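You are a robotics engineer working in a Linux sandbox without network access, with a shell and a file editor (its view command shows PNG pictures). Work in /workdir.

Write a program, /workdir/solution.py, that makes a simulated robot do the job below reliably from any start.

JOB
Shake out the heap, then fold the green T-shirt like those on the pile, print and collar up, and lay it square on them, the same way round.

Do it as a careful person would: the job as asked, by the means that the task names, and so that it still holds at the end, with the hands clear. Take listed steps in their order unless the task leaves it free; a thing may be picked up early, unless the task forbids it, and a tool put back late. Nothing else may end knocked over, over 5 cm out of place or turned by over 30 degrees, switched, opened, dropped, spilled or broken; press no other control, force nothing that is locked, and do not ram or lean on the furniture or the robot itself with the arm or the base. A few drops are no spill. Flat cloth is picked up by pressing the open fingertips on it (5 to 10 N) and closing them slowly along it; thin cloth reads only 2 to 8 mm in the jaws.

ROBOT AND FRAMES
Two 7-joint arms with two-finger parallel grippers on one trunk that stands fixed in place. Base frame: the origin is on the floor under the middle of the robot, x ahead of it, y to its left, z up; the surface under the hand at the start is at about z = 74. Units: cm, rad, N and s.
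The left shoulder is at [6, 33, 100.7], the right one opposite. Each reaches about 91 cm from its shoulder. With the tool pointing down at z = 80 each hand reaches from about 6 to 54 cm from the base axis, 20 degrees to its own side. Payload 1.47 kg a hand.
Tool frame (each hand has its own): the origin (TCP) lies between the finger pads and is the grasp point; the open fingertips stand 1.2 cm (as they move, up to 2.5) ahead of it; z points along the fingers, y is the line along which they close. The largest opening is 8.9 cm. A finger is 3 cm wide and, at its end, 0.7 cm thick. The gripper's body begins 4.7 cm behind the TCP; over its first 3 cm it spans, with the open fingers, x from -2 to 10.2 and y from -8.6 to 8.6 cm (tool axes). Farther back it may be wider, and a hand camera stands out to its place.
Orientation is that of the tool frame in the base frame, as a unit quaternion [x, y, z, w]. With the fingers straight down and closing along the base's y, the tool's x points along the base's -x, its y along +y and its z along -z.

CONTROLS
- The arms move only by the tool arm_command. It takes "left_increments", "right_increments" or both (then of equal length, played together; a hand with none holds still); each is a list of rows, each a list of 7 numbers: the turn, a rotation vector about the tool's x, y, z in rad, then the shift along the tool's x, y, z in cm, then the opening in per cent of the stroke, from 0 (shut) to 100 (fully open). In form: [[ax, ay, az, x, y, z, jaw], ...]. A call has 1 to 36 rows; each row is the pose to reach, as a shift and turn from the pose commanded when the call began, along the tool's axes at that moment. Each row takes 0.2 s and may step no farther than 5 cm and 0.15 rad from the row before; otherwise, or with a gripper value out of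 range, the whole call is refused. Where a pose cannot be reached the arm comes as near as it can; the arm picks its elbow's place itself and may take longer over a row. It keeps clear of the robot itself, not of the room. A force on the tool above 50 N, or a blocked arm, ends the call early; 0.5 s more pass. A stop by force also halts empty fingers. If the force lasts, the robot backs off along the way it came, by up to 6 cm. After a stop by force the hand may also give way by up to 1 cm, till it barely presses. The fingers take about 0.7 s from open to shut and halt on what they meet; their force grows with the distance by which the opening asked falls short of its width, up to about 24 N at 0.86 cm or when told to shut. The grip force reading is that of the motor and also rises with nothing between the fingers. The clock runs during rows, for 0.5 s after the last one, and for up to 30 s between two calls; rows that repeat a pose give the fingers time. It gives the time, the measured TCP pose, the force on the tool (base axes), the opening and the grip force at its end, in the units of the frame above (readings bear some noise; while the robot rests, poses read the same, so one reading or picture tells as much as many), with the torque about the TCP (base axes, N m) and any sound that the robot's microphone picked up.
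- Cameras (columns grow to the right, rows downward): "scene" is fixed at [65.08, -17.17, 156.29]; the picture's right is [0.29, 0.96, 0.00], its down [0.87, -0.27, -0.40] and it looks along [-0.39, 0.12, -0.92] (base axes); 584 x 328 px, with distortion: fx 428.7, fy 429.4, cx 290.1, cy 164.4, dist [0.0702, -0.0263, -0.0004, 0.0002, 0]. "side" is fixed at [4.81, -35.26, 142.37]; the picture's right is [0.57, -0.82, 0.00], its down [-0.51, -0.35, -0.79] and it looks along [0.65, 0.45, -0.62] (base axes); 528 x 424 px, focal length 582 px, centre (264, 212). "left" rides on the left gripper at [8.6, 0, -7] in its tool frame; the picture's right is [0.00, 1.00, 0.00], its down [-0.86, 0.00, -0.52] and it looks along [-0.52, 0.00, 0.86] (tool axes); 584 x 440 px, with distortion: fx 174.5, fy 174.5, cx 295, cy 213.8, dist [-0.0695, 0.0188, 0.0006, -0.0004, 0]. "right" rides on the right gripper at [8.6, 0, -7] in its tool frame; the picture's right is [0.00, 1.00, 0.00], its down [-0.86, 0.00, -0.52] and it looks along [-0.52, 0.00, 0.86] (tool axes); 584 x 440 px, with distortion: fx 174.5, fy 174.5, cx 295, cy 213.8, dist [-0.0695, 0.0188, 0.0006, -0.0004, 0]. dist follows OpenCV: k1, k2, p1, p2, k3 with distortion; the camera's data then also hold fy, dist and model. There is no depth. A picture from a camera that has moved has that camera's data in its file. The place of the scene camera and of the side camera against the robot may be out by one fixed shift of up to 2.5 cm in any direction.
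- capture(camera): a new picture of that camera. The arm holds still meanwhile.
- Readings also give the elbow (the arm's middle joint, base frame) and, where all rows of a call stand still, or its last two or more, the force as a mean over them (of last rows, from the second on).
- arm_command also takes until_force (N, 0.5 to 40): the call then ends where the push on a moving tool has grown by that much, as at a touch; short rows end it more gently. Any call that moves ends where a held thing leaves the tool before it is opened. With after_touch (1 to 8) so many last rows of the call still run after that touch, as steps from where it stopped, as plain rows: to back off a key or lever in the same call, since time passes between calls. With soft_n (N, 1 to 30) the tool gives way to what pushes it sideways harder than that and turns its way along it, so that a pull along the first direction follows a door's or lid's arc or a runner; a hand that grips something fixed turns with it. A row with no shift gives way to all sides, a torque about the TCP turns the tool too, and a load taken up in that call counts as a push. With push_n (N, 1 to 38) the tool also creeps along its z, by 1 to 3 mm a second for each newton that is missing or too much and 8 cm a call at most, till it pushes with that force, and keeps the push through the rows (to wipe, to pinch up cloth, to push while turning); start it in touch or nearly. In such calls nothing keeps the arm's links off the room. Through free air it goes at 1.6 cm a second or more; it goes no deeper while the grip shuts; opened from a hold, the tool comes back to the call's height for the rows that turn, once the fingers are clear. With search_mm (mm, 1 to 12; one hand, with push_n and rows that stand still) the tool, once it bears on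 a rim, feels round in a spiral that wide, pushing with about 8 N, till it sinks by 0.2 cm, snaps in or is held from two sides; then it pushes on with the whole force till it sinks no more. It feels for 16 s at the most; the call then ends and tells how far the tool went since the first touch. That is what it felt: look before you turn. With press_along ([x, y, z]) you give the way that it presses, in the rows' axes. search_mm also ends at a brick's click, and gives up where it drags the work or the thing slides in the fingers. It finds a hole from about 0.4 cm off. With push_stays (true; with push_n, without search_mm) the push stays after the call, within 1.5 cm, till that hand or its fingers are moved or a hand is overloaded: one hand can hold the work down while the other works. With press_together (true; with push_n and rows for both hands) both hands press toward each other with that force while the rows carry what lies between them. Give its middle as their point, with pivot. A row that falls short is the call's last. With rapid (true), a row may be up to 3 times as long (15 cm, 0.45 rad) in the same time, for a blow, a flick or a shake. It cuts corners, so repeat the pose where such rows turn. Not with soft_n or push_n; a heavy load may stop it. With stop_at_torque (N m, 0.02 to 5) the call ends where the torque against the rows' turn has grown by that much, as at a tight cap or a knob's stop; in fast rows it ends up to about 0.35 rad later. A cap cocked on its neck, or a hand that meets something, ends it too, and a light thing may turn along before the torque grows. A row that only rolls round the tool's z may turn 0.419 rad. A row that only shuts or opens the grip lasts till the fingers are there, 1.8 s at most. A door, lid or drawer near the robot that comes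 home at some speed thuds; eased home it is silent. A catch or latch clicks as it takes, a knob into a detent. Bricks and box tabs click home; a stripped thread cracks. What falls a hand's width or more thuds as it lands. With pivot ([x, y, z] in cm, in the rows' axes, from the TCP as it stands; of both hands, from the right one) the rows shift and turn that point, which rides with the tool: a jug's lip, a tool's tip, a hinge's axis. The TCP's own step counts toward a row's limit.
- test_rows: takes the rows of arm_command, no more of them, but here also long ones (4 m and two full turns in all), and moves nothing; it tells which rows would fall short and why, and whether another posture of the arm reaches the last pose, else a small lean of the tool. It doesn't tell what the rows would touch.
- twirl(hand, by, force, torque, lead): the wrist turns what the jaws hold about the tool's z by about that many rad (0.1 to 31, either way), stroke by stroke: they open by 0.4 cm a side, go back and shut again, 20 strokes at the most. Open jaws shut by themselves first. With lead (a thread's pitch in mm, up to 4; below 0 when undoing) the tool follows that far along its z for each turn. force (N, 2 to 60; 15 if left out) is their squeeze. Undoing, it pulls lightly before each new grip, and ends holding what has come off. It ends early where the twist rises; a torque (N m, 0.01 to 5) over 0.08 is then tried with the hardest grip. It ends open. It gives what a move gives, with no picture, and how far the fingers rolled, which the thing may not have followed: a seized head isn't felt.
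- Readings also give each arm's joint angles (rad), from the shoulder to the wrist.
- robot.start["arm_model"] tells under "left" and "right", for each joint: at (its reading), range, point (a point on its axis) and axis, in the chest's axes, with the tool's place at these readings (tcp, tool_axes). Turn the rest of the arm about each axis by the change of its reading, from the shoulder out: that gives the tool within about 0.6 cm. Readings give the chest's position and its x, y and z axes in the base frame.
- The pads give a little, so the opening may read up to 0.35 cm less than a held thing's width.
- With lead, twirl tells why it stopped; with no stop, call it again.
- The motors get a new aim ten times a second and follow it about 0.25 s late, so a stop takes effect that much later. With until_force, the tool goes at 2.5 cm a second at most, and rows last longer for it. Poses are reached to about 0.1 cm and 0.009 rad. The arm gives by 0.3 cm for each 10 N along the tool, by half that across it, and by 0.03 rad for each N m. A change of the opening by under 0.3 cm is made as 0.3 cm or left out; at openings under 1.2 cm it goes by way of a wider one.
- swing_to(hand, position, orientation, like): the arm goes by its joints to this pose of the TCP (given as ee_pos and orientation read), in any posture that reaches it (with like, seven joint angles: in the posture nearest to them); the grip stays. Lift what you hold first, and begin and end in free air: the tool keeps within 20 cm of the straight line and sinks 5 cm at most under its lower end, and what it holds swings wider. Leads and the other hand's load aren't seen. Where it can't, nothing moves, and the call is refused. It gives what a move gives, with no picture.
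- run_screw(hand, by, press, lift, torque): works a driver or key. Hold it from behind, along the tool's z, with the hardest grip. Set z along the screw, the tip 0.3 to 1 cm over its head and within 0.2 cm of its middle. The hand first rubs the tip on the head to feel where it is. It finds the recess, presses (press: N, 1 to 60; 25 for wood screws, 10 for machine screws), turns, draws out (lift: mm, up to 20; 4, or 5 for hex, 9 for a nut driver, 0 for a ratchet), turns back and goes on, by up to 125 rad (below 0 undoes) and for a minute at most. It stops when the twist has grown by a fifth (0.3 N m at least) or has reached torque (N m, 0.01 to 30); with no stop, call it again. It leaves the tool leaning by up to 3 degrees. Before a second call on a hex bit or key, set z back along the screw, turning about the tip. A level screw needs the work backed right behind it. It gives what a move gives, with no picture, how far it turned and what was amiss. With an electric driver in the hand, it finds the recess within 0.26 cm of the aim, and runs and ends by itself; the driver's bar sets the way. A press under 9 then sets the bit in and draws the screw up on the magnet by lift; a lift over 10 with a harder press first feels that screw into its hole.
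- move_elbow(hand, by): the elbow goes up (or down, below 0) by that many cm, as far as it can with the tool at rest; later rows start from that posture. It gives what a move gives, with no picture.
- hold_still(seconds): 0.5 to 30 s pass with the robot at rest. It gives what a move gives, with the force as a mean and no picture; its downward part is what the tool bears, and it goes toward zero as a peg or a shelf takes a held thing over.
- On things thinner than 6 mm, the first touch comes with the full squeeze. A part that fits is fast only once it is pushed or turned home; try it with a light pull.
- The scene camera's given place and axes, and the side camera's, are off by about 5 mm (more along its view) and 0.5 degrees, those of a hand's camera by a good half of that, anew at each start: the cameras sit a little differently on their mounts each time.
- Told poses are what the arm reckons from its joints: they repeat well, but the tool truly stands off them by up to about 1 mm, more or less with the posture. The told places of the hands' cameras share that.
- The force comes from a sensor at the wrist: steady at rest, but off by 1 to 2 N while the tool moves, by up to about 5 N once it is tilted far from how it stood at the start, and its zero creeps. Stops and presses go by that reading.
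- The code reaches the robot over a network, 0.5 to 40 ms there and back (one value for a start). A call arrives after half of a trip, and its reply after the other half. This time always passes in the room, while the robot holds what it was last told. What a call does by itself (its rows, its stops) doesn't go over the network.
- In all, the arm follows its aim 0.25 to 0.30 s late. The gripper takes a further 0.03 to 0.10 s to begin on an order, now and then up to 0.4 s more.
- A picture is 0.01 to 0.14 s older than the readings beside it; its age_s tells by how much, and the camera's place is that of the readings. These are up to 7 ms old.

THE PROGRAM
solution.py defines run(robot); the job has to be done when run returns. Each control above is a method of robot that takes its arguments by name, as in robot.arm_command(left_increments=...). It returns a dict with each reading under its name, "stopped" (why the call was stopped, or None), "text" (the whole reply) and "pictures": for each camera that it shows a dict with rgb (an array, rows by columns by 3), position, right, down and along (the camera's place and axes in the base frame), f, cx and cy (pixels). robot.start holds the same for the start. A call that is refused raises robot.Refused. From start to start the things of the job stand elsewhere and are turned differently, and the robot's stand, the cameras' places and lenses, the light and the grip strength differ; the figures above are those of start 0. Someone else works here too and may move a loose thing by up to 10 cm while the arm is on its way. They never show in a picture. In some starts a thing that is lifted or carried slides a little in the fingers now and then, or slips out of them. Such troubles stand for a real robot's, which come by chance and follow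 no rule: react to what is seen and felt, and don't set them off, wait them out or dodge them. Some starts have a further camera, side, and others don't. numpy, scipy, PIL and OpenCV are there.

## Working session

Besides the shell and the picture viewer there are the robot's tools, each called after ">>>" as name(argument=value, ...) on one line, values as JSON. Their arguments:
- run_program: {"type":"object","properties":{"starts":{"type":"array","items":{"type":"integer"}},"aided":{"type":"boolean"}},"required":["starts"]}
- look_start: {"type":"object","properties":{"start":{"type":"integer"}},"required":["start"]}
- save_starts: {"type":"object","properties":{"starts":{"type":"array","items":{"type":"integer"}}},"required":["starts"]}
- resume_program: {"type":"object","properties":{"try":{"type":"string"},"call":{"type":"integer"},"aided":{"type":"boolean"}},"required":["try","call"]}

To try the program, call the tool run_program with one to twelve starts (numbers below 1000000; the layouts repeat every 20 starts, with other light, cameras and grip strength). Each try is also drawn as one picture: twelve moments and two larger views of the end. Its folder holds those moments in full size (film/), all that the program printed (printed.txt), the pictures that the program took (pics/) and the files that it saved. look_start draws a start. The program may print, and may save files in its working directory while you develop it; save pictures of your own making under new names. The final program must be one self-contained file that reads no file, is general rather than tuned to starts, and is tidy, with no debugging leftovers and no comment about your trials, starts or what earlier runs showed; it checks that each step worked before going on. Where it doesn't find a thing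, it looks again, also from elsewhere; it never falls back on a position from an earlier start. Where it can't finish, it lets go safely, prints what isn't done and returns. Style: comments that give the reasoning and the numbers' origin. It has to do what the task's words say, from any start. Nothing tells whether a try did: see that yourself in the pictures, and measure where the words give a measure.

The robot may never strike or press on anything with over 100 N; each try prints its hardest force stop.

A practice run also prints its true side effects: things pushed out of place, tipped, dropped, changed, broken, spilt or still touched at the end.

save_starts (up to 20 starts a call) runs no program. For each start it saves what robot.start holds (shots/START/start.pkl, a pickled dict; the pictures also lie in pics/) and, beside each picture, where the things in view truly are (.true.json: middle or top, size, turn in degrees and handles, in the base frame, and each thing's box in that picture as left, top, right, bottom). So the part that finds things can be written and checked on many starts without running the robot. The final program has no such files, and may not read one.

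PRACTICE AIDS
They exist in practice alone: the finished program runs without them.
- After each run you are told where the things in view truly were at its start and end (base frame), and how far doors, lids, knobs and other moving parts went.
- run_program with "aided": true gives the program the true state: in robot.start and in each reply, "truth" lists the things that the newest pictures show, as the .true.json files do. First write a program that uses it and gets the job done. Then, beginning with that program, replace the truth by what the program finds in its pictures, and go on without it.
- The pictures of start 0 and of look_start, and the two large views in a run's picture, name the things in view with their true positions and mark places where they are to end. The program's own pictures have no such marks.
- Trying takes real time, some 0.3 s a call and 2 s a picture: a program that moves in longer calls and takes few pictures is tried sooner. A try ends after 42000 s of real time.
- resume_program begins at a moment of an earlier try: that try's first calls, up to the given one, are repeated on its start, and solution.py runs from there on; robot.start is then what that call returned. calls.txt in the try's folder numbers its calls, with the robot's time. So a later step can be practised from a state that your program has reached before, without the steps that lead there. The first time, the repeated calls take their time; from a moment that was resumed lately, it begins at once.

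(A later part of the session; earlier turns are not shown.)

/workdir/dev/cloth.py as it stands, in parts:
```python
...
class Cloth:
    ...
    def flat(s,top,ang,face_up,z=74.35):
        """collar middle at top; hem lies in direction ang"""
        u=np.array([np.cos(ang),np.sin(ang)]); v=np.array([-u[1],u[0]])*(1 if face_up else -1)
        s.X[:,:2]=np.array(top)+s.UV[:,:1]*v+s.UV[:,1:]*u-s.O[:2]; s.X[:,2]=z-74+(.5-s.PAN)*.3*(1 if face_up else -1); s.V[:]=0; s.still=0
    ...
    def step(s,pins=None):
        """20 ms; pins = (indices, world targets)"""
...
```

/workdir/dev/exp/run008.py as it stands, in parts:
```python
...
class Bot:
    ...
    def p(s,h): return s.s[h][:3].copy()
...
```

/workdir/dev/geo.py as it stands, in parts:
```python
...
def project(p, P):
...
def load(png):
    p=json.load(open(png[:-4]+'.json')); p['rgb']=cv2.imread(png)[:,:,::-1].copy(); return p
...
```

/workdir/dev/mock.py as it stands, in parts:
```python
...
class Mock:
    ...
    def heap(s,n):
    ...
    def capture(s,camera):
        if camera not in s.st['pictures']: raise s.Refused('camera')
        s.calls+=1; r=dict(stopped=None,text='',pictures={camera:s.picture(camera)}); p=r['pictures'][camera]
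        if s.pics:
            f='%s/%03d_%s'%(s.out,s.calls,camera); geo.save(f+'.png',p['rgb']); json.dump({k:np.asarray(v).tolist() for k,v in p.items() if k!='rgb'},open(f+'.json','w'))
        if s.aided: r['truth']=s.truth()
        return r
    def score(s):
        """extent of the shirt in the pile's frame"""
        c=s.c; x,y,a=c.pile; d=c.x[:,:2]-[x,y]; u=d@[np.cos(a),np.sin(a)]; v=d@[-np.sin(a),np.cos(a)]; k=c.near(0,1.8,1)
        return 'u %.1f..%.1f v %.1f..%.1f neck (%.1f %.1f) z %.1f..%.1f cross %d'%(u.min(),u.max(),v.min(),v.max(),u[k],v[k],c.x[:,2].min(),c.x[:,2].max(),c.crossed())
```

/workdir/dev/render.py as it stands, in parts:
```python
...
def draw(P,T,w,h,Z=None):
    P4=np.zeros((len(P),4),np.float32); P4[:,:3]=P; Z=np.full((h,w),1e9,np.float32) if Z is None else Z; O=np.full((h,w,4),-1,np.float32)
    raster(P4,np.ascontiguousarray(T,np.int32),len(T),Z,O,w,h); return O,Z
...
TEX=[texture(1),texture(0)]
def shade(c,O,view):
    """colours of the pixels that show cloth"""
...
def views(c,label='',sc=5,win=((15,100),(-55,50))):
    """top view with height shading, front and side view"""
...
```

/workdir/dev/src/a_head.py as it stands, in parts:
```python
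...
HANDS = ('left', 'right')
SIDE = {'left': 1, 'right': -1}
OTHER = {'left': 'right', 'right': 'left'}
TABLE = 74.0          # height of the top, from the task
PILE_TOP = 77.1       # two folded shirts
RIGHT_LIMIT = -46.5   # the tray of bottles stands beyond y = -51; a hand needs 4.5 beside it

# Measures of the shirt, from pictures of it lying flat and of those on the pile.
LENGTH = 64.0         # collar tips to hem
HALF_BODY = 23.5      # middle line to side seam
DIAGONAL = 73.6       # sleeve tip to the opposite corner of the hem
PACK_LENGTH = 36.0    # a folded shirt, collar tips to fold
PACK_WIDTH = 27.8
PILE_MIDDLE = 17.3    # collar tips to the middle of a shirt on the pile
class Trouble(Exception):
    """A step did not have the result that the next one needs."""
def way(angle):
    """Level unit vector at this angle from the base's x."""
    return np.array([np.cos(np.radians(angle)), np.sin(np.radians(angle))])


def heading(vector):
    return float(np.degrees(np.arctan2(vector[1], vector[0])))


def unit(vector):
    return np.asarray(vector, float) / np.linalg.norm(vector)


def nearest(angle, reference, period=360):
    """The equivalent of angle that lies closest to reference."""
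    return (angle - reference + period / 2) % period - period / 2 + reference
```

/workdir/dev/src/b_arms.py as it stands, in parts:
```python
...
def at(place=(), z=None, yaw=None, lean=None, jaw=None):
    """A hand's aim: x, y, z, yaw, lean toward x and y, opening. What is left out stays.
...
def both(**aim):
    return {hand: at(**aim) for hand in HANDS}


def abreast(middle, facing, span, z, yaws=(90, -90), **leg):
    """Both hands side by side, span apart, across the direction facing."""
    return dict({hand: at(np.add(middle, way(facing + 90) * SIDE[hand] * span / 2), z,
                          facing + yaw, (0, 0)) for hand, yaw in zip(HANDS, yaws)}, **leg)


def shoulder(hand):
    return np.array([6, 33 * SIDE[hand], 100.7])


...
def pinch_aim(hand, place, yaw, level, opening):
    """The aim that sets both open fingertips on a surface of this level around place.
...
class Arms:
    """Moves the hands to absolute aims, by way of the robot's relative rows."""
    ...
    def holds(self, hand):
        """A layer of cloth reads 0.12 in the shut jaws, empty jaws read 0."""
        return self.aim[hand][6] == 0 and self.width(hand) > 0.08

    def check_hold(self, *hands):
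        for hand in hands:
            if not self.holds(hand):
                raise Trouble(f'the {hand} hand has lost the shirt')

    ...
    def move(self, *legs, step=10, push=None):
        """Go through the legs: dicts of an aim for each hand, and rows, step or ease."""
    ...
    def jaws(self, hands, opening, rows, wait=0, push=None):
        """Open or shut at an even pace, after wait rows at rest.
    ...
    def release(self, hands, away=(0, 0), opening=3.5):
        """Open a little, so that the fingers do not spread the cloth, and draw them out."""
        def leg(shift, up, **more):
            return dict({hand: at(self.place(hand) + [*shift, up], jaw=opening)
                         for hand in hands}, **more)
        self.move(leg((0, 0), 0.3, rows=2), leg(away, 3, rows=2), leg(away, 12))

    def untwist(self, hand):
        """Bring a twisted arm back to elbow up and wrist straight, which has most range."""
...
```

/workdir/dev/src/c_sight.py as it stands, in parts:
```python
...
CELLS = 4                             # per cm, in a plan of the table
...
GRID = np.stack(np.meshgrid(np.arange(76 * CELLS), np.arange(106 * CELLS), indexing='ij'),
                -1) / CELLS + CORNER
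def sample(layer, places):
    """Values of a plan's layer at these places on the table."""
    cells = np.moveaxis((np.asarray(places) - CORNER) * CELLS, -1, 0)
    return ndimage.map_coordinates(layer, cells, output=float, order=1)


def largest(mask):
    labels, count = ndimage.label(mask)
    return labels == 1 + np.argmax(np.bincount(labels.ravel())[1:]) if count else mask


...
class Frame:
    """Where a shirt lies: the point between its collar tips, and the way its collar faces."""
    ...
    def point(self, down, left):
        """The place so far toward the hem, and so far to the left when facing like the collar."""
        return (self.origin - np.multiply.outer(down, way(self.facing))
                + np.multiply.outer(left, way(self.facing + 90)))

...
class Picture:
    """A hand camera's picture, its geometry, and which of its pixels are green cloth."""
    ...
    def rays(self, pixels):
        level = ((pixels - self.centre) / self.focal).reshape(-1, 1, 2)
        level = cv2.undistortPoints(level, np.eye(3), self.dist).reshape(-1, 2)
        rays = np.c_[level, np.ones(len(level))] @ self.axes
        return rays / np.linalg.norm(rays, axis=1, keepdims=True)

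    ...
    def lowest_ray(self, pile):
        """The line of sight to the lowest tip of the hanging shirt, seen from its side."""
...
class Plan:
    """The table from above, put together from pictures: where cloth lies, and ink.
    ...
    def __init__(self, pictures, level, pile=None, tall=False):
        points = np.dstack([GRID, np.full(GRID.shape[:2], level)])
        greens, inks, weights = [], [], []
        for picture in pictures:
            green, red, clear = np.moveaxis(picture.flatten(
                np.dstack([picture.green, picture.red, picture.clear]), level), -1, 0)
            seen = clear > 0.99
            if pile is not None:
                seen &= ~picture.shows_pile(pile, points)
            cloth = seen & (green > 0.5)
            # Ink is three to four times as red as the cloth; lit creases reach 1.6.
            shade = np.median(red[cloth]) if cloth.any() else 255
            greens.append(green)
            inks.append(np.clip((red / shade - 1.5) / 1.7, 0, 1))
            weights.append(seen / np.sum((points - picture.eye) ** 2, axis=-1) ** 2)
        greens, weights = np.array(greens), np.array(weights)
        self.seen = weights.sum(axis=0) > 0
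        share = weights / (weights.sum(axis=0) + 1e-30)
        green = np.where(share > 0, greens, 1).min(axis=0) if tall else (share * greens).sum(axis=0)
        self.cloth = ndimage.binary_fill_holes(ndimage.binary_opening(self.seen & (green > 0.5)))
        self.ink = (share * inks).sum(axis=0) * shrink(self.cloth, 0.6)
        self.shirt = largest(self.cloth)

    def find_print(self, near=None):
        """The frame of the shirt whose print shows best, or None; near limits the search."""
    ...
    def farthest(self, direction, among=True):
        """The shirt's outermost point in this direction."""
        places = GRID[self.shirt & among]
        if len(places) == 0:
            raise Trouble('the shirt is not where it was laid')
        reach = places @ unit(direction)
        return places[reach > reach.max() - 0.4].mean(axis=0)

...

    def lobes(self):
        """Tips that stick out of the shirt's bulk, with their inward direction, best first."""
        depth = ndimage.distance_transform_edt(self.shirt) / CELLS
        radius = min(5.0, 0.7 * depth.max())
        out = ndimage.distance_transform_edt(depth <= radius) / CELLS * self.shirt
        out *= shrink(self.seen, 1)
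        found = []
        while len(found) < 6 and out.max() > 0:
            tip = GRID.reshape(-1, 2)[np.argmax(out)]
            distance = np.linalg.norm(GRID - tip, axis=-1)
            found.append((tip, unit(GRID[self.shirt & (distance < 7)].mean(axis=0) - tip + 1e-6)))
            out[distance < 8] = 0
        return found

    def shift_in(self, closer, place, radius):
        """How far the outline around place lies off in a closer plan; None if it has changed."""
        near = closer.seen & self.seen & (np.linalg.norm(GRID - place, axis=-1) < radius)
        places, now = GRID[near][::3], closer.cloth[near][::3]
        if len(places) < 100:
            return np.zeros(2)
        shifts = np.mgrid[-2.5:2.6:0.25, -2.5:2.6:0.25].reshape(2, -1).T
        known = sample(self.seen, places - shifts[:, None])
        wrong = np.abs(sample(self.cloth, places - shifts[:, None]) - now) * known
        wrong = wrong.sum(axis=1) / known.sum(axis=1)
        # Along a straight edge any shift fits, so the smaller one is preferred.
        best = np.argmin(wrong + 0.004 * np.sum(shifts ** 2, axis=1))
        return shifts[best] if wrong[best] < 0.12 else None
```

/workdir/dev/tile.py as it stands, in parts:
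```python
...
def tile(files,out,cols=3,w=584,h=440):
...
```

View /workdir/view/t.jpg

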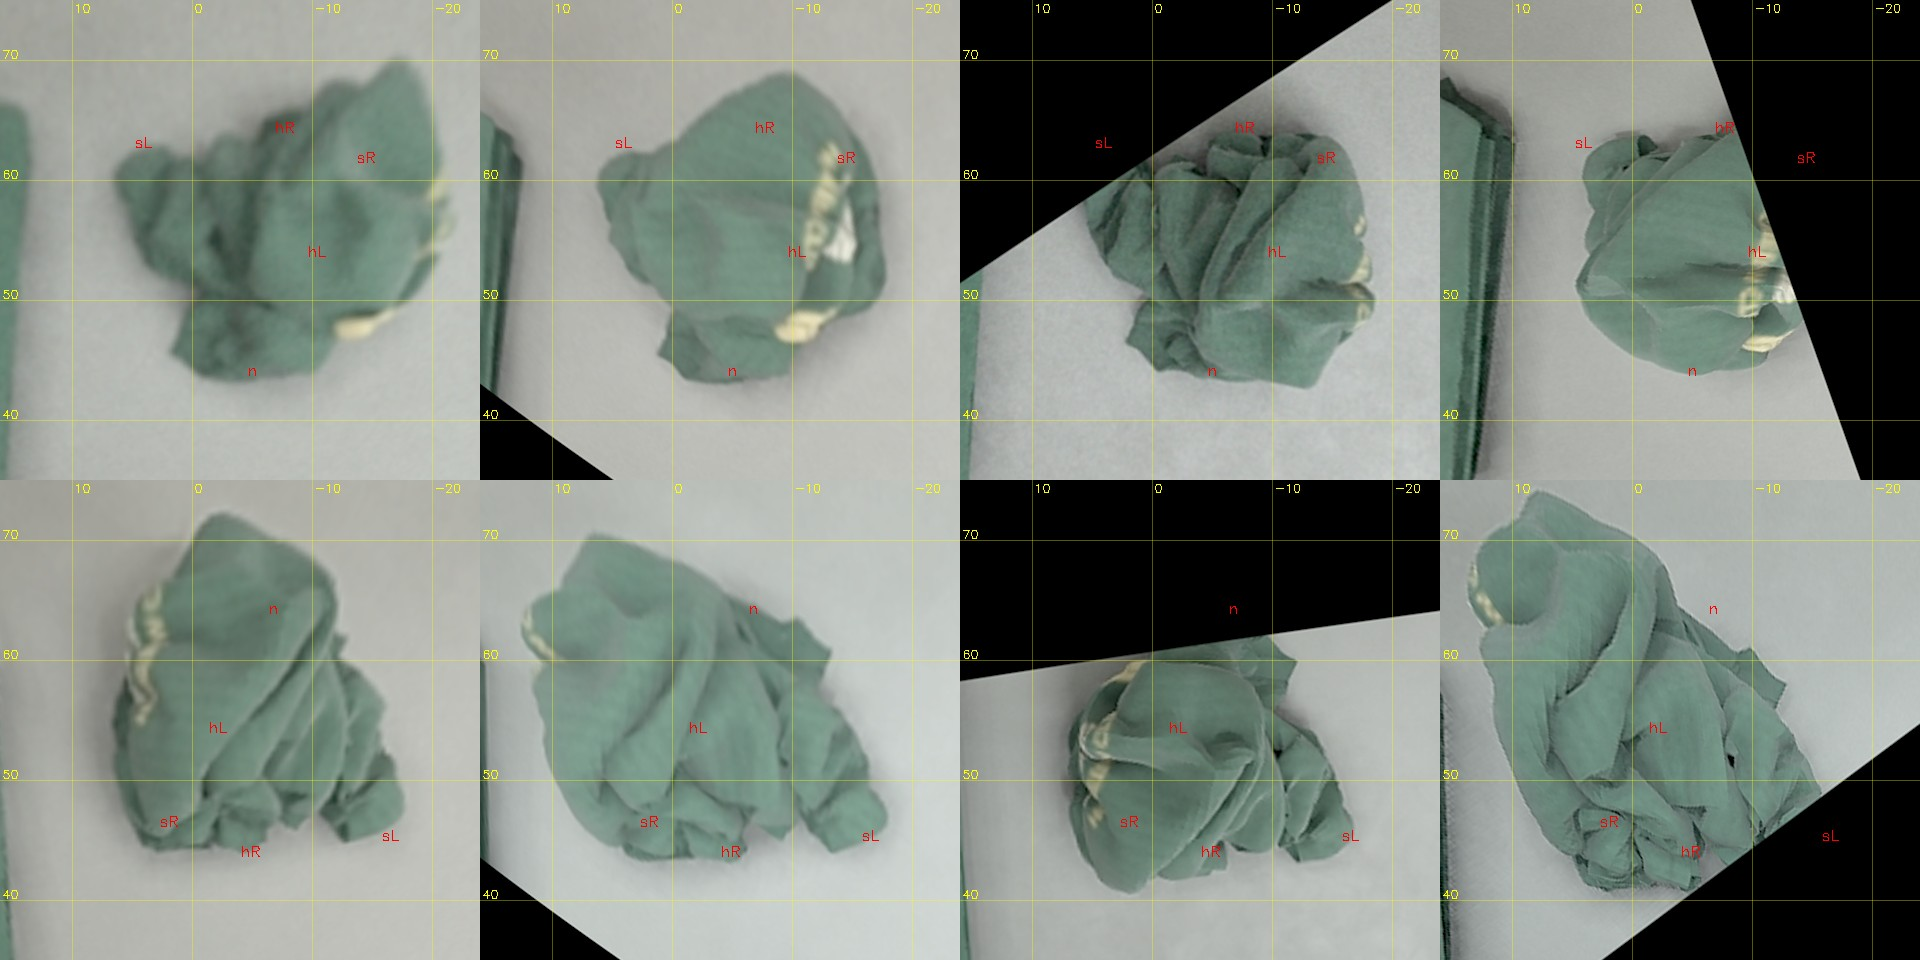

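```bash
cd /workdir/dev/src; python3 - <<'EOF'
s=open('c_sight.py').read()
a=s.index("    def lobes(self):"); b=s.index("    def shift_in(")
s=s[:a]+'''    def lobes(self):
        """Tips that stick out of the shirt's bulk, with their inward direction, best first."""
        if self.shirt.sum() < 100 * CELLS ** 2:
            raise Trouble('the shirt is not in view')
        # What is tall shows larger, so this centre lies under the bulk.
        moments = cv2.moments(cv2.convexHull(GRID[largest(self.anywhere)].astype(np.float32)))
        centre = np.array([moments['m10'], moments['m01']]) / moments['m00']
        places, found = GRID[self.shirt], []
        reach = np.linalg.norm(places - centre, axis=1)
        while len(found) < 8 and reach.max() > 0:
            tip = places[np.argmax(reach)]
            near = np.linalg.norm(places - tip, axis=1) < 8
            tip = places[near & (reach > reach.max() - 0.4)].mean(axis=0)
            found.append((tip, unit(places[near].mean(axis=0) - tip + 1e-6)))
            reach[near] = 0
        return found

'''+s[b:]
s=s.replace('''        self.shirt = largest(self.cloth)
''','''        self.shirt = largest(self.cloth)
        self.anywhere = ((share > 0) & (greens > 0.5)).any(axis=0)
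''')
open('c_sight.py','w').write(s)
EOF
cat > d_job.py <<'EOF'
# ---------------------------------------------------------------- the job

class Job:
    def __init__(self, robot):
        self.robot = robot
        self.arms = Arms(robot)
        self.casts = {}
        self.pile = None

    # ------------------------------------------------------------ looking

    def picture(self, hand):
        picture = Picture(self.robot.capture(camera=hand)['pictures'][hand], self.casts.get(hand))
        self.casts[hand] = picture.cast
        return picture

    def look(self, hands=HANDS, x=38, y=-12):
        """Pictures from 50 above the table, the hands 40 apart around (x, y).

        The yaws keep the last joints off their stops and overlap the two views.
        """
        self.arms.move({hand: at((x, y + 20 * SIDE[hand]), 120, {'left': 10, 'right': -35}[hand],
                                 (8, 0), 8.9) for hand in hands}, step=12)
        for hand in hands:
            self.arms.untwist(hand)
        return [self.picture(hand) for hand in hands]

    def survey(self, hands=HANDS, x=38, level=TABLE + 0.4):
        """A plan of the shirt; the pile is found anew, as it may have been moved."""
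        pictures = self.look(hands, x)
        if 'left' in hands:
            self.pile = Plan(pictures[:1], PILE_TOP).find_print(self.pile) or self.pile
        return Plan(pictures, level, self.pile)

    def find_pile(self):
        for x, y in ((38, -12), (52, 0), (46, -22)):
            pictures = self.look(x=x, y=y)
            self.pile = Plan(pictures, PILE_TOP).find_print()
            if self.pile:
                return
        raise Trouble('the pile was not found')

    def middle_line(self):
        """The y on which to lay the shirt: its body beside the pile, its sleeve off the tray."""
        edge = self.pile.point([0, PACK_LENGTH], -PACK_WIDTH / 2)[:, 1].min()
        return float(np.clip(edge - HALF_BODY - 3, -15, -11))

    # ------------------------------------------------------------ taking hold

    def pinch(self, plan, targets, level=TABLE + 0.2, hover=9, radius=10, opening=5):
        """Pinch up the cloth at {hand: (place, yaw)}. Returns the places, None if it failed.

        From above each place a closer picture corrects it, or shows that the shirt has moved.
        """
        arms = self.arms

        def above(height):
            return {hand: pinch_aim(hand, place, yaw, level, opening) + np.eye(7)[2] * height
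                    for hand, (place, yaw) in targets.items()}

        arms.move(above(hover), step=12)
        for hand, (place, yaw) in list(targets.items()):
            shift = plan.shift_in(Plan([self.picture(hand)], level + 0.2, self.pile), place, radius)
            if shift is None:
                return None
            place = place + shift
            targets[hand] = (np.array([place[0], max(place[1], RIGHT_LIMIT)]), yaw)
        arms.move(dict(above(2), rows=2), above(0.6))
        arms.jaws(list(targets), 0, rows=4, wait=3, push=7)    # the task asks for 5 to 10 N
        if all(arms.holds(hand) for hand in targets):
            return {hand: place for hand, (place, _) in targets.items()}
        arms.release(list(targets))
        return None

    def pinch_tip(self, plan, hand, tip, inward, **how):
        """One finger beyond a tip and one on the cloth, so that the very tip is held."""
        yaw = nearest(heading(inward) - 90, 105 * SIDE[hand], 180)
        return self.pinch(plan, {hand: (tip + 2.1 * inward, yaw)}, **how)

    def take_lobe(self):
        """Pinch the part that sticks out of the heap furthest; returns the hand that has it."""
        for attempt in range(5):
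            pictures = self.look()
            rough = Plan(pictures, TABLE + 1, self.pile, tall=True)
            if rough.shirt.any():       # from both its sides, its height does not widen it
                x, y = GRID[rough.shirt].mean(axis=0)
                pictures = self.look(x=np.clip(x + 9, 38, 68), y=np.clip(y, -20, 4))
            plan = Plan(pictures, TABLE + 1, self.pile, tall=True)
            choices = [(hand, *lobe) for lobe in plan.lobes() for hand in HANDS
                       if np.linalg.norm(lobe[0] - shoulder(hand)[:2]) < 76
                       and lobe[0][0] > 25 and lobe[0][1] > RIGHT_LIMIT - 2]
            if not choices:
                raise Trouble('no part of the shirt is within reach')
            hand, tip, inward = choices[attempt // 3 % len(choices)]
            # The other hand makes room.
            self.arms.move({OTHER[hand]: at((38, -12 - 24 * SIDE[hand]), 120)}, step=12)
            if self.pinch_tip(plan, hand, tip, inward, level=TABLE + 0.8, hover=15, radius=6):
                return hand
        raise Trouble('the heap could not be pinched')

    def take_lowest(self, holder):
        """Hang the shirt from holder and take its lowest tip. Returns the span between them.

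        The other hand comes from the side, nearly level, with its camera below it: the
        tip then shows against the room, and the fingers close across the cloth.
        """
        arms, taker, side = self.arms, OTHER[holder], SIDE[holder]
        top = np.array([50, -4 + 10 * side, 165])      # 91 above the table: the arm's full reach
        bearing = 100 * side
        ahead = np.r_[way(bearing) * np.sin(np.radians(75)), -np.cos(np.radians(75))]
        aside = np.r_[way(bearing - 90 * side), 0]

        def facing(tip, back, out=0.0):
            return at(tip - back * ahead + out * aside, None, bearing - 360 * side,
                      way(bearing) * 75, 8.9)

        tip = np.r_[top[:2], 84]
        if arms.place(holder)[2] < 100:
            arms.move({holder: at(z=104), taker: at(yaw=-110 * side)})
        arms.move({holder: at(top, None, 90 * side, (0, 0)), taker: facing(tip, 27, 7), 'ease': True},
                  {holder: at(), 'rows': 3}, step=12)
        for _ in range(3):
            arms.check_hold(holder)
            # A first line of sight, cut with the upright plane under the holding hand.
            picture = self.picture(taker)
            eye, ray = picture.eye, picture.lowest_ray(self.pile)
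            tip = eye + ray * ((top - eye)[:2] @ way(bearing)) / (ray[:2] @ way(bearing))
            for back, out in ((15, -5), (9, 3)):       # closer ones, each cut with the one before
                tip[2] = max(tip[2], 80.5)
                arms.move({taker: facing(tip + [0, 0, 1.6], back, out), 'rows': 3})
                picture = self.picture(taker)
                old_eye, old_ray = eye, ray
                eye, ray = picture.eye, picture.lowest_ray(self.pile)
                depth = np.linalg.lstsq(np.c_[ray, -old_ray], old_eye - eye, rcond=None)[0][0]
                expected = (tip - eye) @ ray
                tip = eye + ray * np.clip(depth, expected - 0.5 * back, expected + 0.5 * back)
            span = np.linalg.norm(tip - top)
            # 1.6 above the tip it fills the 3 wide fingers; the camera must clear the table.
            arms.move({taker: facing(np.r_[tip[:2], max(tip[2] + 1.6, 84)], -0.3), 'rows': 3})
            arms.jaws([taker], 0, rows=4)
            if arms.holds(taker):
                return span
            arms.move({taker: at(jaw=8.9), 'rows': 2}, {taker: facing(tip + [0, 0, 2], 25, 7), 'rows': 6})
        raise Trouble('the lowest tip of the shirt could not be taken')

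    # ------------------------------------------------------------ spreading

    def lay_diagonal(self, holder):
        """Lay the shirt down by its diagonal; returns the hand that stays on and the other's place.

        The lowest point is always an end of a diagonal, so if the first hold was not at a
        corner, the second is, and the hands change roles.
        """
        arms = self.arms
        for attempt in range(4):
            span, taker, side = self.take_lowest(holder), OTHER[holder], SIDE[holder]
            yaws = (90, -270) if holder == 'left' else (270, -90)
            # Its own weight stretches the hanging shirt by 3; it is laid without that.
            middle = np.array([40, -10.0])
            arms.move({holder: at((46, -4 + 26 * side), 146),
                       taker: at((46, -4 - 10 * side), 104, lean=way(100 * side) * 55)},
                      abreast(middle, 10, span - 3, 122, yaws), dict(both(), rows=2))
            arms.check_hold(*HANDS)
            if span > DIAGONAL or attempt == 3:
                break
            arms.move({holder: at(jaw=8.9), 'rows': 3})
            holder = taker
        # Drawn 10 degrees to the left, the trailing part stays off the pile.
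        end = abreast(middle + 35 * way(10), 10, span - 3, 80, yaws)
        end['left'][2] = 83     # this one ends over the pile
        arms.move(abreast(middle + 8 * way(10), 10, span - 3, 113, yaws), end, step=7)
        arms.check_hold(*HANDS)
        place = arms.place(taker)[:2]
        arms.release([taker], opening=4)
        return holder, place

    def take_sleeves(self, holder, change_sides=False):
        """From one hand's hold, get a sleeve tip into each hand.

        Laid by its diagonal the shirt trails a sleeve: its tip lies 36 behind that line
        and 50 from the hand that has the other sleeve. Toward the hem corner it tapers.
        """
        arms = self.arms
        for _ in range(4):
            holder, loose = self.lay_diagonal(holder)
            taker, held = OTHER[holder], arms.place(holder)[:2]
            along = unit(loose - held)
            behind = np.array([-along[1], along[0]]) * -SIDE[holder]
            for _ in range(3):
                plan = self.survey([taker])
                off_line = (GRID - held) @ behind
                strip = plan.shirt & (np.abs((GRID - loose) @ along + 13) < 2)
                tapers = not strip.any() or off_line[strip].max() < 24
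                outward = unit(behind + (along if tapers else -along))
                tip = plan.farthest(outward, off_line > 24)
                if tapers and not change_sides:
                    if self.pinch_tip(plan, taker, tip, -outward):
                        return
                    continue
                # The trailing sleeve is the better hold for the hand that stayed on.
                if arms.holds(holder):
                    arms.release([holder], opening=4)
                    self.look([holder])
                if self.pinch_tip(plan, holder, tip, -outward):
                    change_sides = change_sides and not tapers
                    break
            else:
                raise Trouble('the trailing sleeve could not be pinched')
        raise Trouble('the sleeves were not found')

    def lay_by_sleeves(self):
        """With the tips 56 apart (they span 71) the body hangs straight and lands hem first."""
        arms, y = self.arms, self.middle_line() + 1
        arms.move(both(z=91), abreast((36, y), 0, 56, 130, ease=True), dict(both(), rows=2))
        arms.check_hold(*HANDS)
        arms.move(abreast((44, y), 0, 56, 121), abreast((80, y), 0, 56, 80), step=8)
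        arms.check_hold(*HANDS)
        arms.release(HANDS)

    def take_hem(self):
        """Pinch both corners of the hem, which lies toward the robot; returns their distance."""
        for _ in range(3):
            plan = self.survey()
            near = GRID[..., 0] < plan.farthest((-1, 0))[0] + 20
            left, right = (plan.farthest((-1, SIDE[hand]), near) for hand in HANDS)
            width, facing = np.linalg.norm(left - right), heading(left - right) - 90
            hem = np.linspace(left, right, 12)[1:-1]
            if not (36 < width < 53 and sample(plan.shirt, hem + 4 * way(facing)).mean() > 0.85
                    and sample(plan.shirt, hem - 4 * way(facing)).mean() < 0.15):
                raise Trouble('the hem does not lie open')
            places = self.pinch(plan, {
                hand: (corner + HEM_INSET * (way(facing) - SIDE[hand] * way(facing + 90)),
                       facing + 90 * SIDE[hand]) for hand, corner in zip(HANDS, (left, right))})
            if places:
                return np.linalg.norm(places['left'] - places['right'])
        raise Trouble('the corners of the hem could not be pinched')

    def shake_and_spread(self, span):
        """Shake the shirt out by its hem and draw it flat, collar toward the robot.

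        The top is hardly deeper than the shirt is long, so the collar is first let down
        at the near edge (x = 23) and then drawn on by a few cm, which keeps it taut.
        """
        arms, y = self.arms, self.middle_line()
        span = max(span + 1, 42.5)

        def hold(x, z, **leg):
            return abreast((x, y), 0, span, z, **leg)

        arms.move(hold(48, 104), hold(44, 144, ease=True), step=12)
        arms.check_hold(*HANDS)
        arms.move(*[hold(44, z, step=13) for z in (154, 154, 142, 142) * 2],
                  hold(SPREAD_X, 142, ease=True, rows=4), hold(SPREAD_X, 142, rows=2))
        arms.check_hold(*HANDS)
        arms.move(hold(SPREAD_X + 1, 131), hold(83, 81), hold(86, 78), step=8)
        arms.check_hold(*HANDS)
        arms.release(HANDS)

    # ------------------------------------------------------------ folding

    def take_middle(self):
        """Pinch both sides of the flat shirt at its cross fold; returns their distance."""
        for _ in range(3):
            plan = self.survey()
            shirt = plan.find_print()
            if shirt is None:
                raise FaceDown(plan)
            targets, middle = {}, shirt.point(PACK_LENGTH, 0)
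            facing = nearest(shirt.facing + 180, 0)
            for hand in HANDS:
                outward = way(facing + 90) * SIDE[hand]
                side = plan.edge(middle, outward, 30) or HALF_BODY
                if side < 18 or abs(facing) > 30:
                    raise Trouble('the shirt does not lie flat')
                targets[hand] = (middle + outward * (min(side, 26) - 2.2), facing + 90 * SIDE[hand])
            places = self.pinch(plan, targets)
            if places:
                return np.linalg.norm(places['left'] - places['right'])
        raise Trouble('the sides of the shirt could not be pinched')

    def fold_hem_under(self, span):
        """Lift the shirt till both halves hang free, and draw it down away from the robot."""
        arms, y = self.arms, self.middle_line()
        span = max(span, 41.5) + TUCK_TAUT     # taut, or the fold would sag
        start = (arms.place('left') + arms.place('right'))[:2] / 2

        def hold(x, z, **leg):
            return abreast((x, y), 0, span, z, **leg)

        arms.move(hold(start[0] - 6, 98), hold(start[0] - 14, TUCK_HIGH),
                  hold(TUCK_X, TUCK_HIGH, ease=True), hold(TUCK_X, TUCK_HIGH, rows=2), step=8)
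        arms.check_hold(*HANDS)
        arms.move(hold(TUCK_X + 2, 112), hold(62, 82), hold(68, 77.5), step=6)
        arms.check_hold(*HANDS)
        arms.release(HANDS, away=(1, 0), opening=3)

    def take_side(self):
        """Pinch the halved shirt on its side fold, the one toward the pile.

        Returns the packet's length and how far below the collar each hand holds it.
        """
        for attempt in range(3):
            plan = self.survey(level=TABLE + 0.8)
            shirt = plan.find_print()
            if shirt is None or abs(nearest(shirt.facing, 180) - 180) > 30:
                raise Trouble('the halved shirt does not show its print')
            ends = [plan.edge(shirt.point(20, left), -way(shirt.facing), 25)
                    for left in (-PACK_WIDTH / 2, 0, PACK_WIDTH / 2)]
            if None in ends or max(abs(20 + end - PACK_LENGTH) for end in ends) > 3.5:
                raise Trouble('the cross fold is out of place')
            fold = 20 + ends[0]
            # The left hand must catch the end of the hem, which lies hidden below.
            downs = {'left': min(2 * fold - LENGTH + HEM_BITE, fold - 26), 'right': fold - 2}
            facing = nearest(shirt.facing, 180)
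            if self.pinch(plan, {hand: (shirt.point(downs[hand], -PACK_WIDTH / 2), yaw)
                                 for hand, yaw in zip(HANDS, (facing, facing - 180))},
                          level=TABLE + 0.7, opening=SIDE_OPENING):
                return 20 + np.mean(ends), downs, shirt
        raise Trouble('the side fold could not be pinched')

    def lay_on_pile(self, length, downs, shirt):
        """Hang the shirt from its side fold, turn it like the pile and lay it in a zigzag.

        The far side hangs lowest. It is laid first, going left; at the pile's left edge
        the hands turn back, which makes that fold, and draw the front over it. The near
        side, hanging behind the front, is drawn under it on the way to the right edge.
        """
        arms, pile = self.arms, self.pile
        span = downs['right'] - downs['left'] + SIDE_TAUT
        grip = (downs['left'] + downs['right']) / 2
        edge = pile.point(PILE_MIDDLE + grip - length / 2, -PACK_WIDTH / 2)
        leftward = way(pile.facing + 90)

        def carry(middle, facing, z, **leg):
            return dict({hand: at(middle + way(facing) * SIDE[hand] * span / 2, z, yaw, (0, 0))
                         for hand, yaw in zip(HANDS, (facing, facing - 180))}, **leg)

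        def over(across, height, leans, **leg):
            """Fingertips so far left of the pile's right edge and above its top."""
            aims = carry(edge + across * leftward, pile.facing, PILE_TOP + height, **leg)
            for hand, lean in zip(HANDS, leans):
                aims[hand][:3] += 2.5 * np.r_[-leftward * way(lean)[1], way(lean)[0]]
                aims[hand][4:6] = leftward * lean
            return aims

        facing = nearest(shirt.facing, 180)
        start, goal = shirt.point(grip, 0), edge - 10 * leftward
        arms.move(carry(shirt.point(grip, 2 - PACK_WIDTH / 2), facing, 84), carry(start, facing, 126), step=9)
        arms.check_hold(*HANDS)
        arms.move(*[carry(start + (goal - start) * part, facing + (pile.facing - facing) * part,
                          126 + 6 * min(1, 3 * part)) for part in np.linspace(0.1, 1, 10)],
                  over(ZIG[0][0] - 6, 52, (0, 35), ease=True), over(ZIG[0][0] - 6, 52, (0, 35), rows=3), step=9)
        arms.check_hold(*HANDS)
        # The right arm gets to the pile's left edge only with its fingers pointing there.
        arms.move(over(*ZIG[0], (0, 45)), over(*ZIG[1], (0, 60)), step=5)
        arms.check_hold(*HANDS)
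        arms.move(over(*ZIG[2], (0, 60)), over(*ZIG[3], (ROLL / 2, ROLL)), over(*ZIG[4], (ROLL, ROLL)), step=4)
        arms.check_hold(*HANDS)
        arms.release(HANDS, away=-leftward * ROLL / 15, opening=2.5)

    def spread(self, holder, change_sides=False):
        self.take_sleeves(holder, change_sides)
        self.lay_by_sleeves()
        self.shake_and_spread(self.take_hem())

    def fold(self):
        self.fold_hem_under(self.take_middle())
        self.lay_on_pile(*self.take_side())


class FaceDown(Trouble):
    pass


HEM_INSET, SPREAD_X, TUCK_TAUT, TUCK_HIGH, TUCK_X = 1.7, 20, 1.5, 116, 24
HEM_BITE, SIDE_OPENING, SIDE_TAUT, ROLL = 1.0, 5, 0.5, 30
ZIG = [(4, 48), (27.6, 26), (24.6, 19), (3, 4), (2, 1.7)]


def run(robot):
    job = Job(robot)
    job.find_pile()
    job.spread(job.take_lobe())
    job.fold()
    job.look()
EOF
cat > /workdir/dev/scenery.py <<'EOF'
"""camera pictures for the rehearsal robot"""
import numpy as np, cv2, render, geo
def shoot(s,cam,p,w,h):
    if cam not in s.rays:
        U,V=np.meshgrid(np.arange(w),np.arange(h)); q=np.stack([(U-p['cx'])/p['f'],(V-p['cy'])/p.get('fy',p['f'])],-1).reshape(-1,1,2)
        q=cv2.undistortPointsIter(q,np.eye(3),np.array(p.get('dist',[0]*5),float),None,None,(3,40,1e-6)).reshape(h,w,2); s.rays[cam]=np.dstack([q,np.ones((h,w))])
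    o=np.array(p['position'],float); A=np.array([p['right'],p['down'],p['along']],float); R=s.rays[cam]@A
    im=np.empty((h,w,3),np.float32); im[:]=(170,150,115); im[R[...,2]>.2]=(185,185,183); Z=np.full((h,w),1e9,np.float32)
    def hit(z):
        t=(z-o[2])/np.where(np.abs(R[...,2])<1e-6,1e-6,R[...,2]); return t,o[:2]+R[...,:2]*t[...,None]
    t,P=hit(74); m=(t>0)&(P[...,0]>23)&(P[...,0]<95)&(P[...,1]>-82)&(P[...,1]<48.5); im[m]=(158,160,156); Z[m]=t[m]+.5
    im[(t>0)&(P[...,0]<18)&(np.abs(P[...,1])<45)]=45; im[m&(P[...,0]>27)&(P[...,0]<63)&(P[...,1]<-51)]=(70,50,42)
    x,y,a=s.c.pile
    for z in np.linspace(74,77.1,8):
        t,P=hit(z); d=P-[x,y]; v=17.1-(d@[np.cos(a),np.sin(a)]); u=-(d@[-np.sin(a),np.cos(a)]); m=(t>0)&(np.abs(u)<13.9)&(v<35.1)&(v>np.interp(np.abs(u),[0,7.5,10],[1.7,0,2]))
        im[m]=render.GREEN*.6 if z<77 else render.TEX[0][((v[m]+1)*8).astype(int),((u[m]+38)*8).astype(int)]; Z[m]=t[m]+.3
    X=s.c.x; uv=geo.project(p,X); O,Z=render.draw(np.c_[uv,(X-o)@A[2]],s.c.T,w,h,Z); m,col=render.shade(s.c,O,o); im[m]=col
    if cam in('left','right'):
        k=int(s.H[cam].w*9); cv2.fillPoly(im,[np.int32([(295-k-14,240),(295-k,240),(295-k-10,365),(295+k+10,365),(295+k,240),(295+k+14,240),(584,430),(584,440),(0,440),(0,430)])],(25,25,25))
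    return np.clip(cv2.GaussianBlur(im,(0,0),.8)*s.cast+s.rs.randn(h,w,3)*2,0,255).astype(np.uint8)
EOF
cd /workdir; cat > dev/build.sh <<'EOF'
cd /workdir/dev/src; cat a_head.py b_arms.py c_sight.py d_job.py "$@"
EOF
cat > dev/m2.py <<'EOF'
import sys,os,glob,numpy as np,pickle,time
sys.path.insert(0,'/workdir/dev')
import mock; from mock import Mock; from tile import tile
exec(os.popen('bash /workdir/dev/build.sh').read())
name=sys.argv[1]; n=int(sys.argv[2]); begin=sys.argv[3]; code=sys.argv[4]; V=eval('dict(%s)'%(sys.argv[5] if len(sys.argv)>5 else '')); out='/tmp/m/'+name; globals().update({k:v for k,v in V.items() if k.isupper()})
os.system('rm -rf '+out); os.makedirs(out); os.chdir(out)
def init(m):
    c=m.c
    if begin.startswith('heap'): return m.heap(int(begin[4:]))
    if begin=='u': c.flat((85,-28),np.pi,0); c.X[:,2]+=4
    elif begin=='h': c.flat((94,-18),np.pi,0); c.X[:,2]+=4
    elif begin=='t': c.flat((24,-14),0,1); c.X[:,2]+=4
    else: c.X[:]=np.load('/tmp/m/%s.npy'%begin)
    for k in range(60): c.step()
m=Mock(n,out,init=init,**V.get('kw',{})); t0=time.time(); job=j=Job(m); x,y,a=m.c.pile
def save(k): np.save('/tmp/m/%s_%s.npy'%(name,k),m.c.X)
try:
    if code!='run(m)': j.pile=Frame(*([x,y]+way(np.degrees(a))*17.1),np.degrees(a))
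    exec(code)
except Exception:
    import traceback; traceback.print_exc()
print(m.score()); print('sim %.0f real %.0f'%(m.t,time.time()-t0))
F=sorted(glob.glob('f*.jpg')); F=[F[i] for i in V['show'] if i<len(F)] if 'show' in V else F; tile([cv2.imread(f) for f in F],'/workdir/view/%s.jpg'%name,V.get('cols',6),320,260)
EOF
sed -n 20,40p dev/mock.py | cut -c1-260
```

```text
        s.start=dict(s.reading(),arm_model=st['arm_model'],pictures={k:s.picture(k) for k in st['pictures']})
    def heap(s,n):
        f='/workdir/dev/heaps/%d.npy'%(n%12); c=s.c
        if not os.path.exists(f):
            rs=np.random.RandomState(n%12); pile=c.pile; c.pile=None; c.set_boxes(); c.flat((85,-15),np.pi,rs.rand()<.5); i=rs.randint(c.n); ids=np.where(np.linalg.norm(c.UV-c.UV[i],axis=1)<1.7)[0]; p0=c.x[ids]; m=p0.mean(0)
            for k in range(400):
                t=k*.02; g=np.array([54,-10,150.]); u=min(t/2,1); p=m+(g-m)*u*u*(3-2*u)
                if t>3.5: p=g+[5*np.sin(3*(t-3.5)+n)*min(t-3.5,1),5*np.sin(4.1*(t-3.5)),-min((t-3.5)*22,68)]
                c.step((ids,p0-m+p) if t<7 else None)
            os.makedirs(os.path.dirname(f),exist_ok=True); np.save(f,c.X); c.pile=pile; c.set_boxes()
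        X=np.load(f); a=s.rs.uniform(0,7); X[:,:2]=(X[:,:2]-X[:,:2].mean(0))@np.array([[np.cos(a),np.sin(a)],[-np.sin(a),np.cos(a)]])+[4,-10]; c.X[:]=X; c.V[:]=0
        c.X[:,1]-=max(0,c.x[:,1].max()-(c.pile[1]-18))
    def note(s,*a):
        m=' '.join(map(str,a)); s.warn.append('t%.1f '%s.t+m); print('   !! t%.1f'%s.t,m,flush=True)
    def floor(s,p):
        x,y,a=s.c.pile; d=p[:2]-[x,y]; u=d@[np.cos(a),np.sin(a)]; v=d@[-np.sin(a),np.cos(a)]
        return 77.5 if abs(u)<17.8 and abs(v)<13.9 else 74.
    def contact(s,a):
        M=a.R.as_matrix(); T=[a.p+M@[x,y*(a.w/2+.3),tipd(a.w)] for x in(-1.5,1.5) for y in(-1,1)]
        return min(t[2]-s.floor(t) for t in T)
    def tick(s):
```

```bash
cd /workdir; ls; ls dev dev/src runs; wc -l dev/src/* dev/*.py; cat dev/build.sh; nproc; free -g
```

```text
dev
pics
runs
shots
solution.py
start0
view
dev:
arm.py
build.sh
cloth.py
exp
explib.py
geo.py
jit.py
layouts.json
m1.py
m2.py
mock.py
mock0.py
montage.py
orth.py
render.py
scenery.py
sl.sh
slog.sh
src
t1.py
t2.py
tile.py

dev/src:
a_head.py
b_arms.py
c_sight.py
d_job.py

runs:
002_start0
003_start1
003_start10
003_start11
003_start12
003_start2
003_start3
003_start4
003_start5
003_start6
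003_start7
003_start8
003_start9
004_start0
004_start1
004_start2
004_start3
004_start4
004_start5
005_start0
005_start1
005_start2
005_start3
005_start5
005_start7
006_start0
006_start16
006_start2
006_start3
006_start6
006_start7
007_start0
007_start16
007_start2
007_start3
007_start6
007_start7
008_start13
008_start14
008_start15
008_start17
008_start18
008_start19
009_start18
   61 dev/src/a_head.py
  214 dev/src/b_arms.py
  236 dev/src/c_sight.py
  385 dev/src/d_job.py
   28 dev/arm.py
  217 dev/cloth.py
   49 dev/explib.py
   27 dev/geo.py
  157 dev/jit.py
   24 dev/m1.py
   23 dev/m2.py
  151 dev/mock.py
   18 dev/mock0.py
   12 dev/montage.py
    7 dev/orth.py
   60 dev/render.py
   20 dev/scenery.py
   15 dev/t1.py
   22 dev/t2.py
   14 dev/tile.py
 1740 total
cd /workdir/dev/src; cat a_head.py b_arms.py c_sight.py d_job.py "$@"
2
               total        used        free      shared  buff/cache   available
Mem:               3           0           3           0           0           3
Swap:              0           0           0
```

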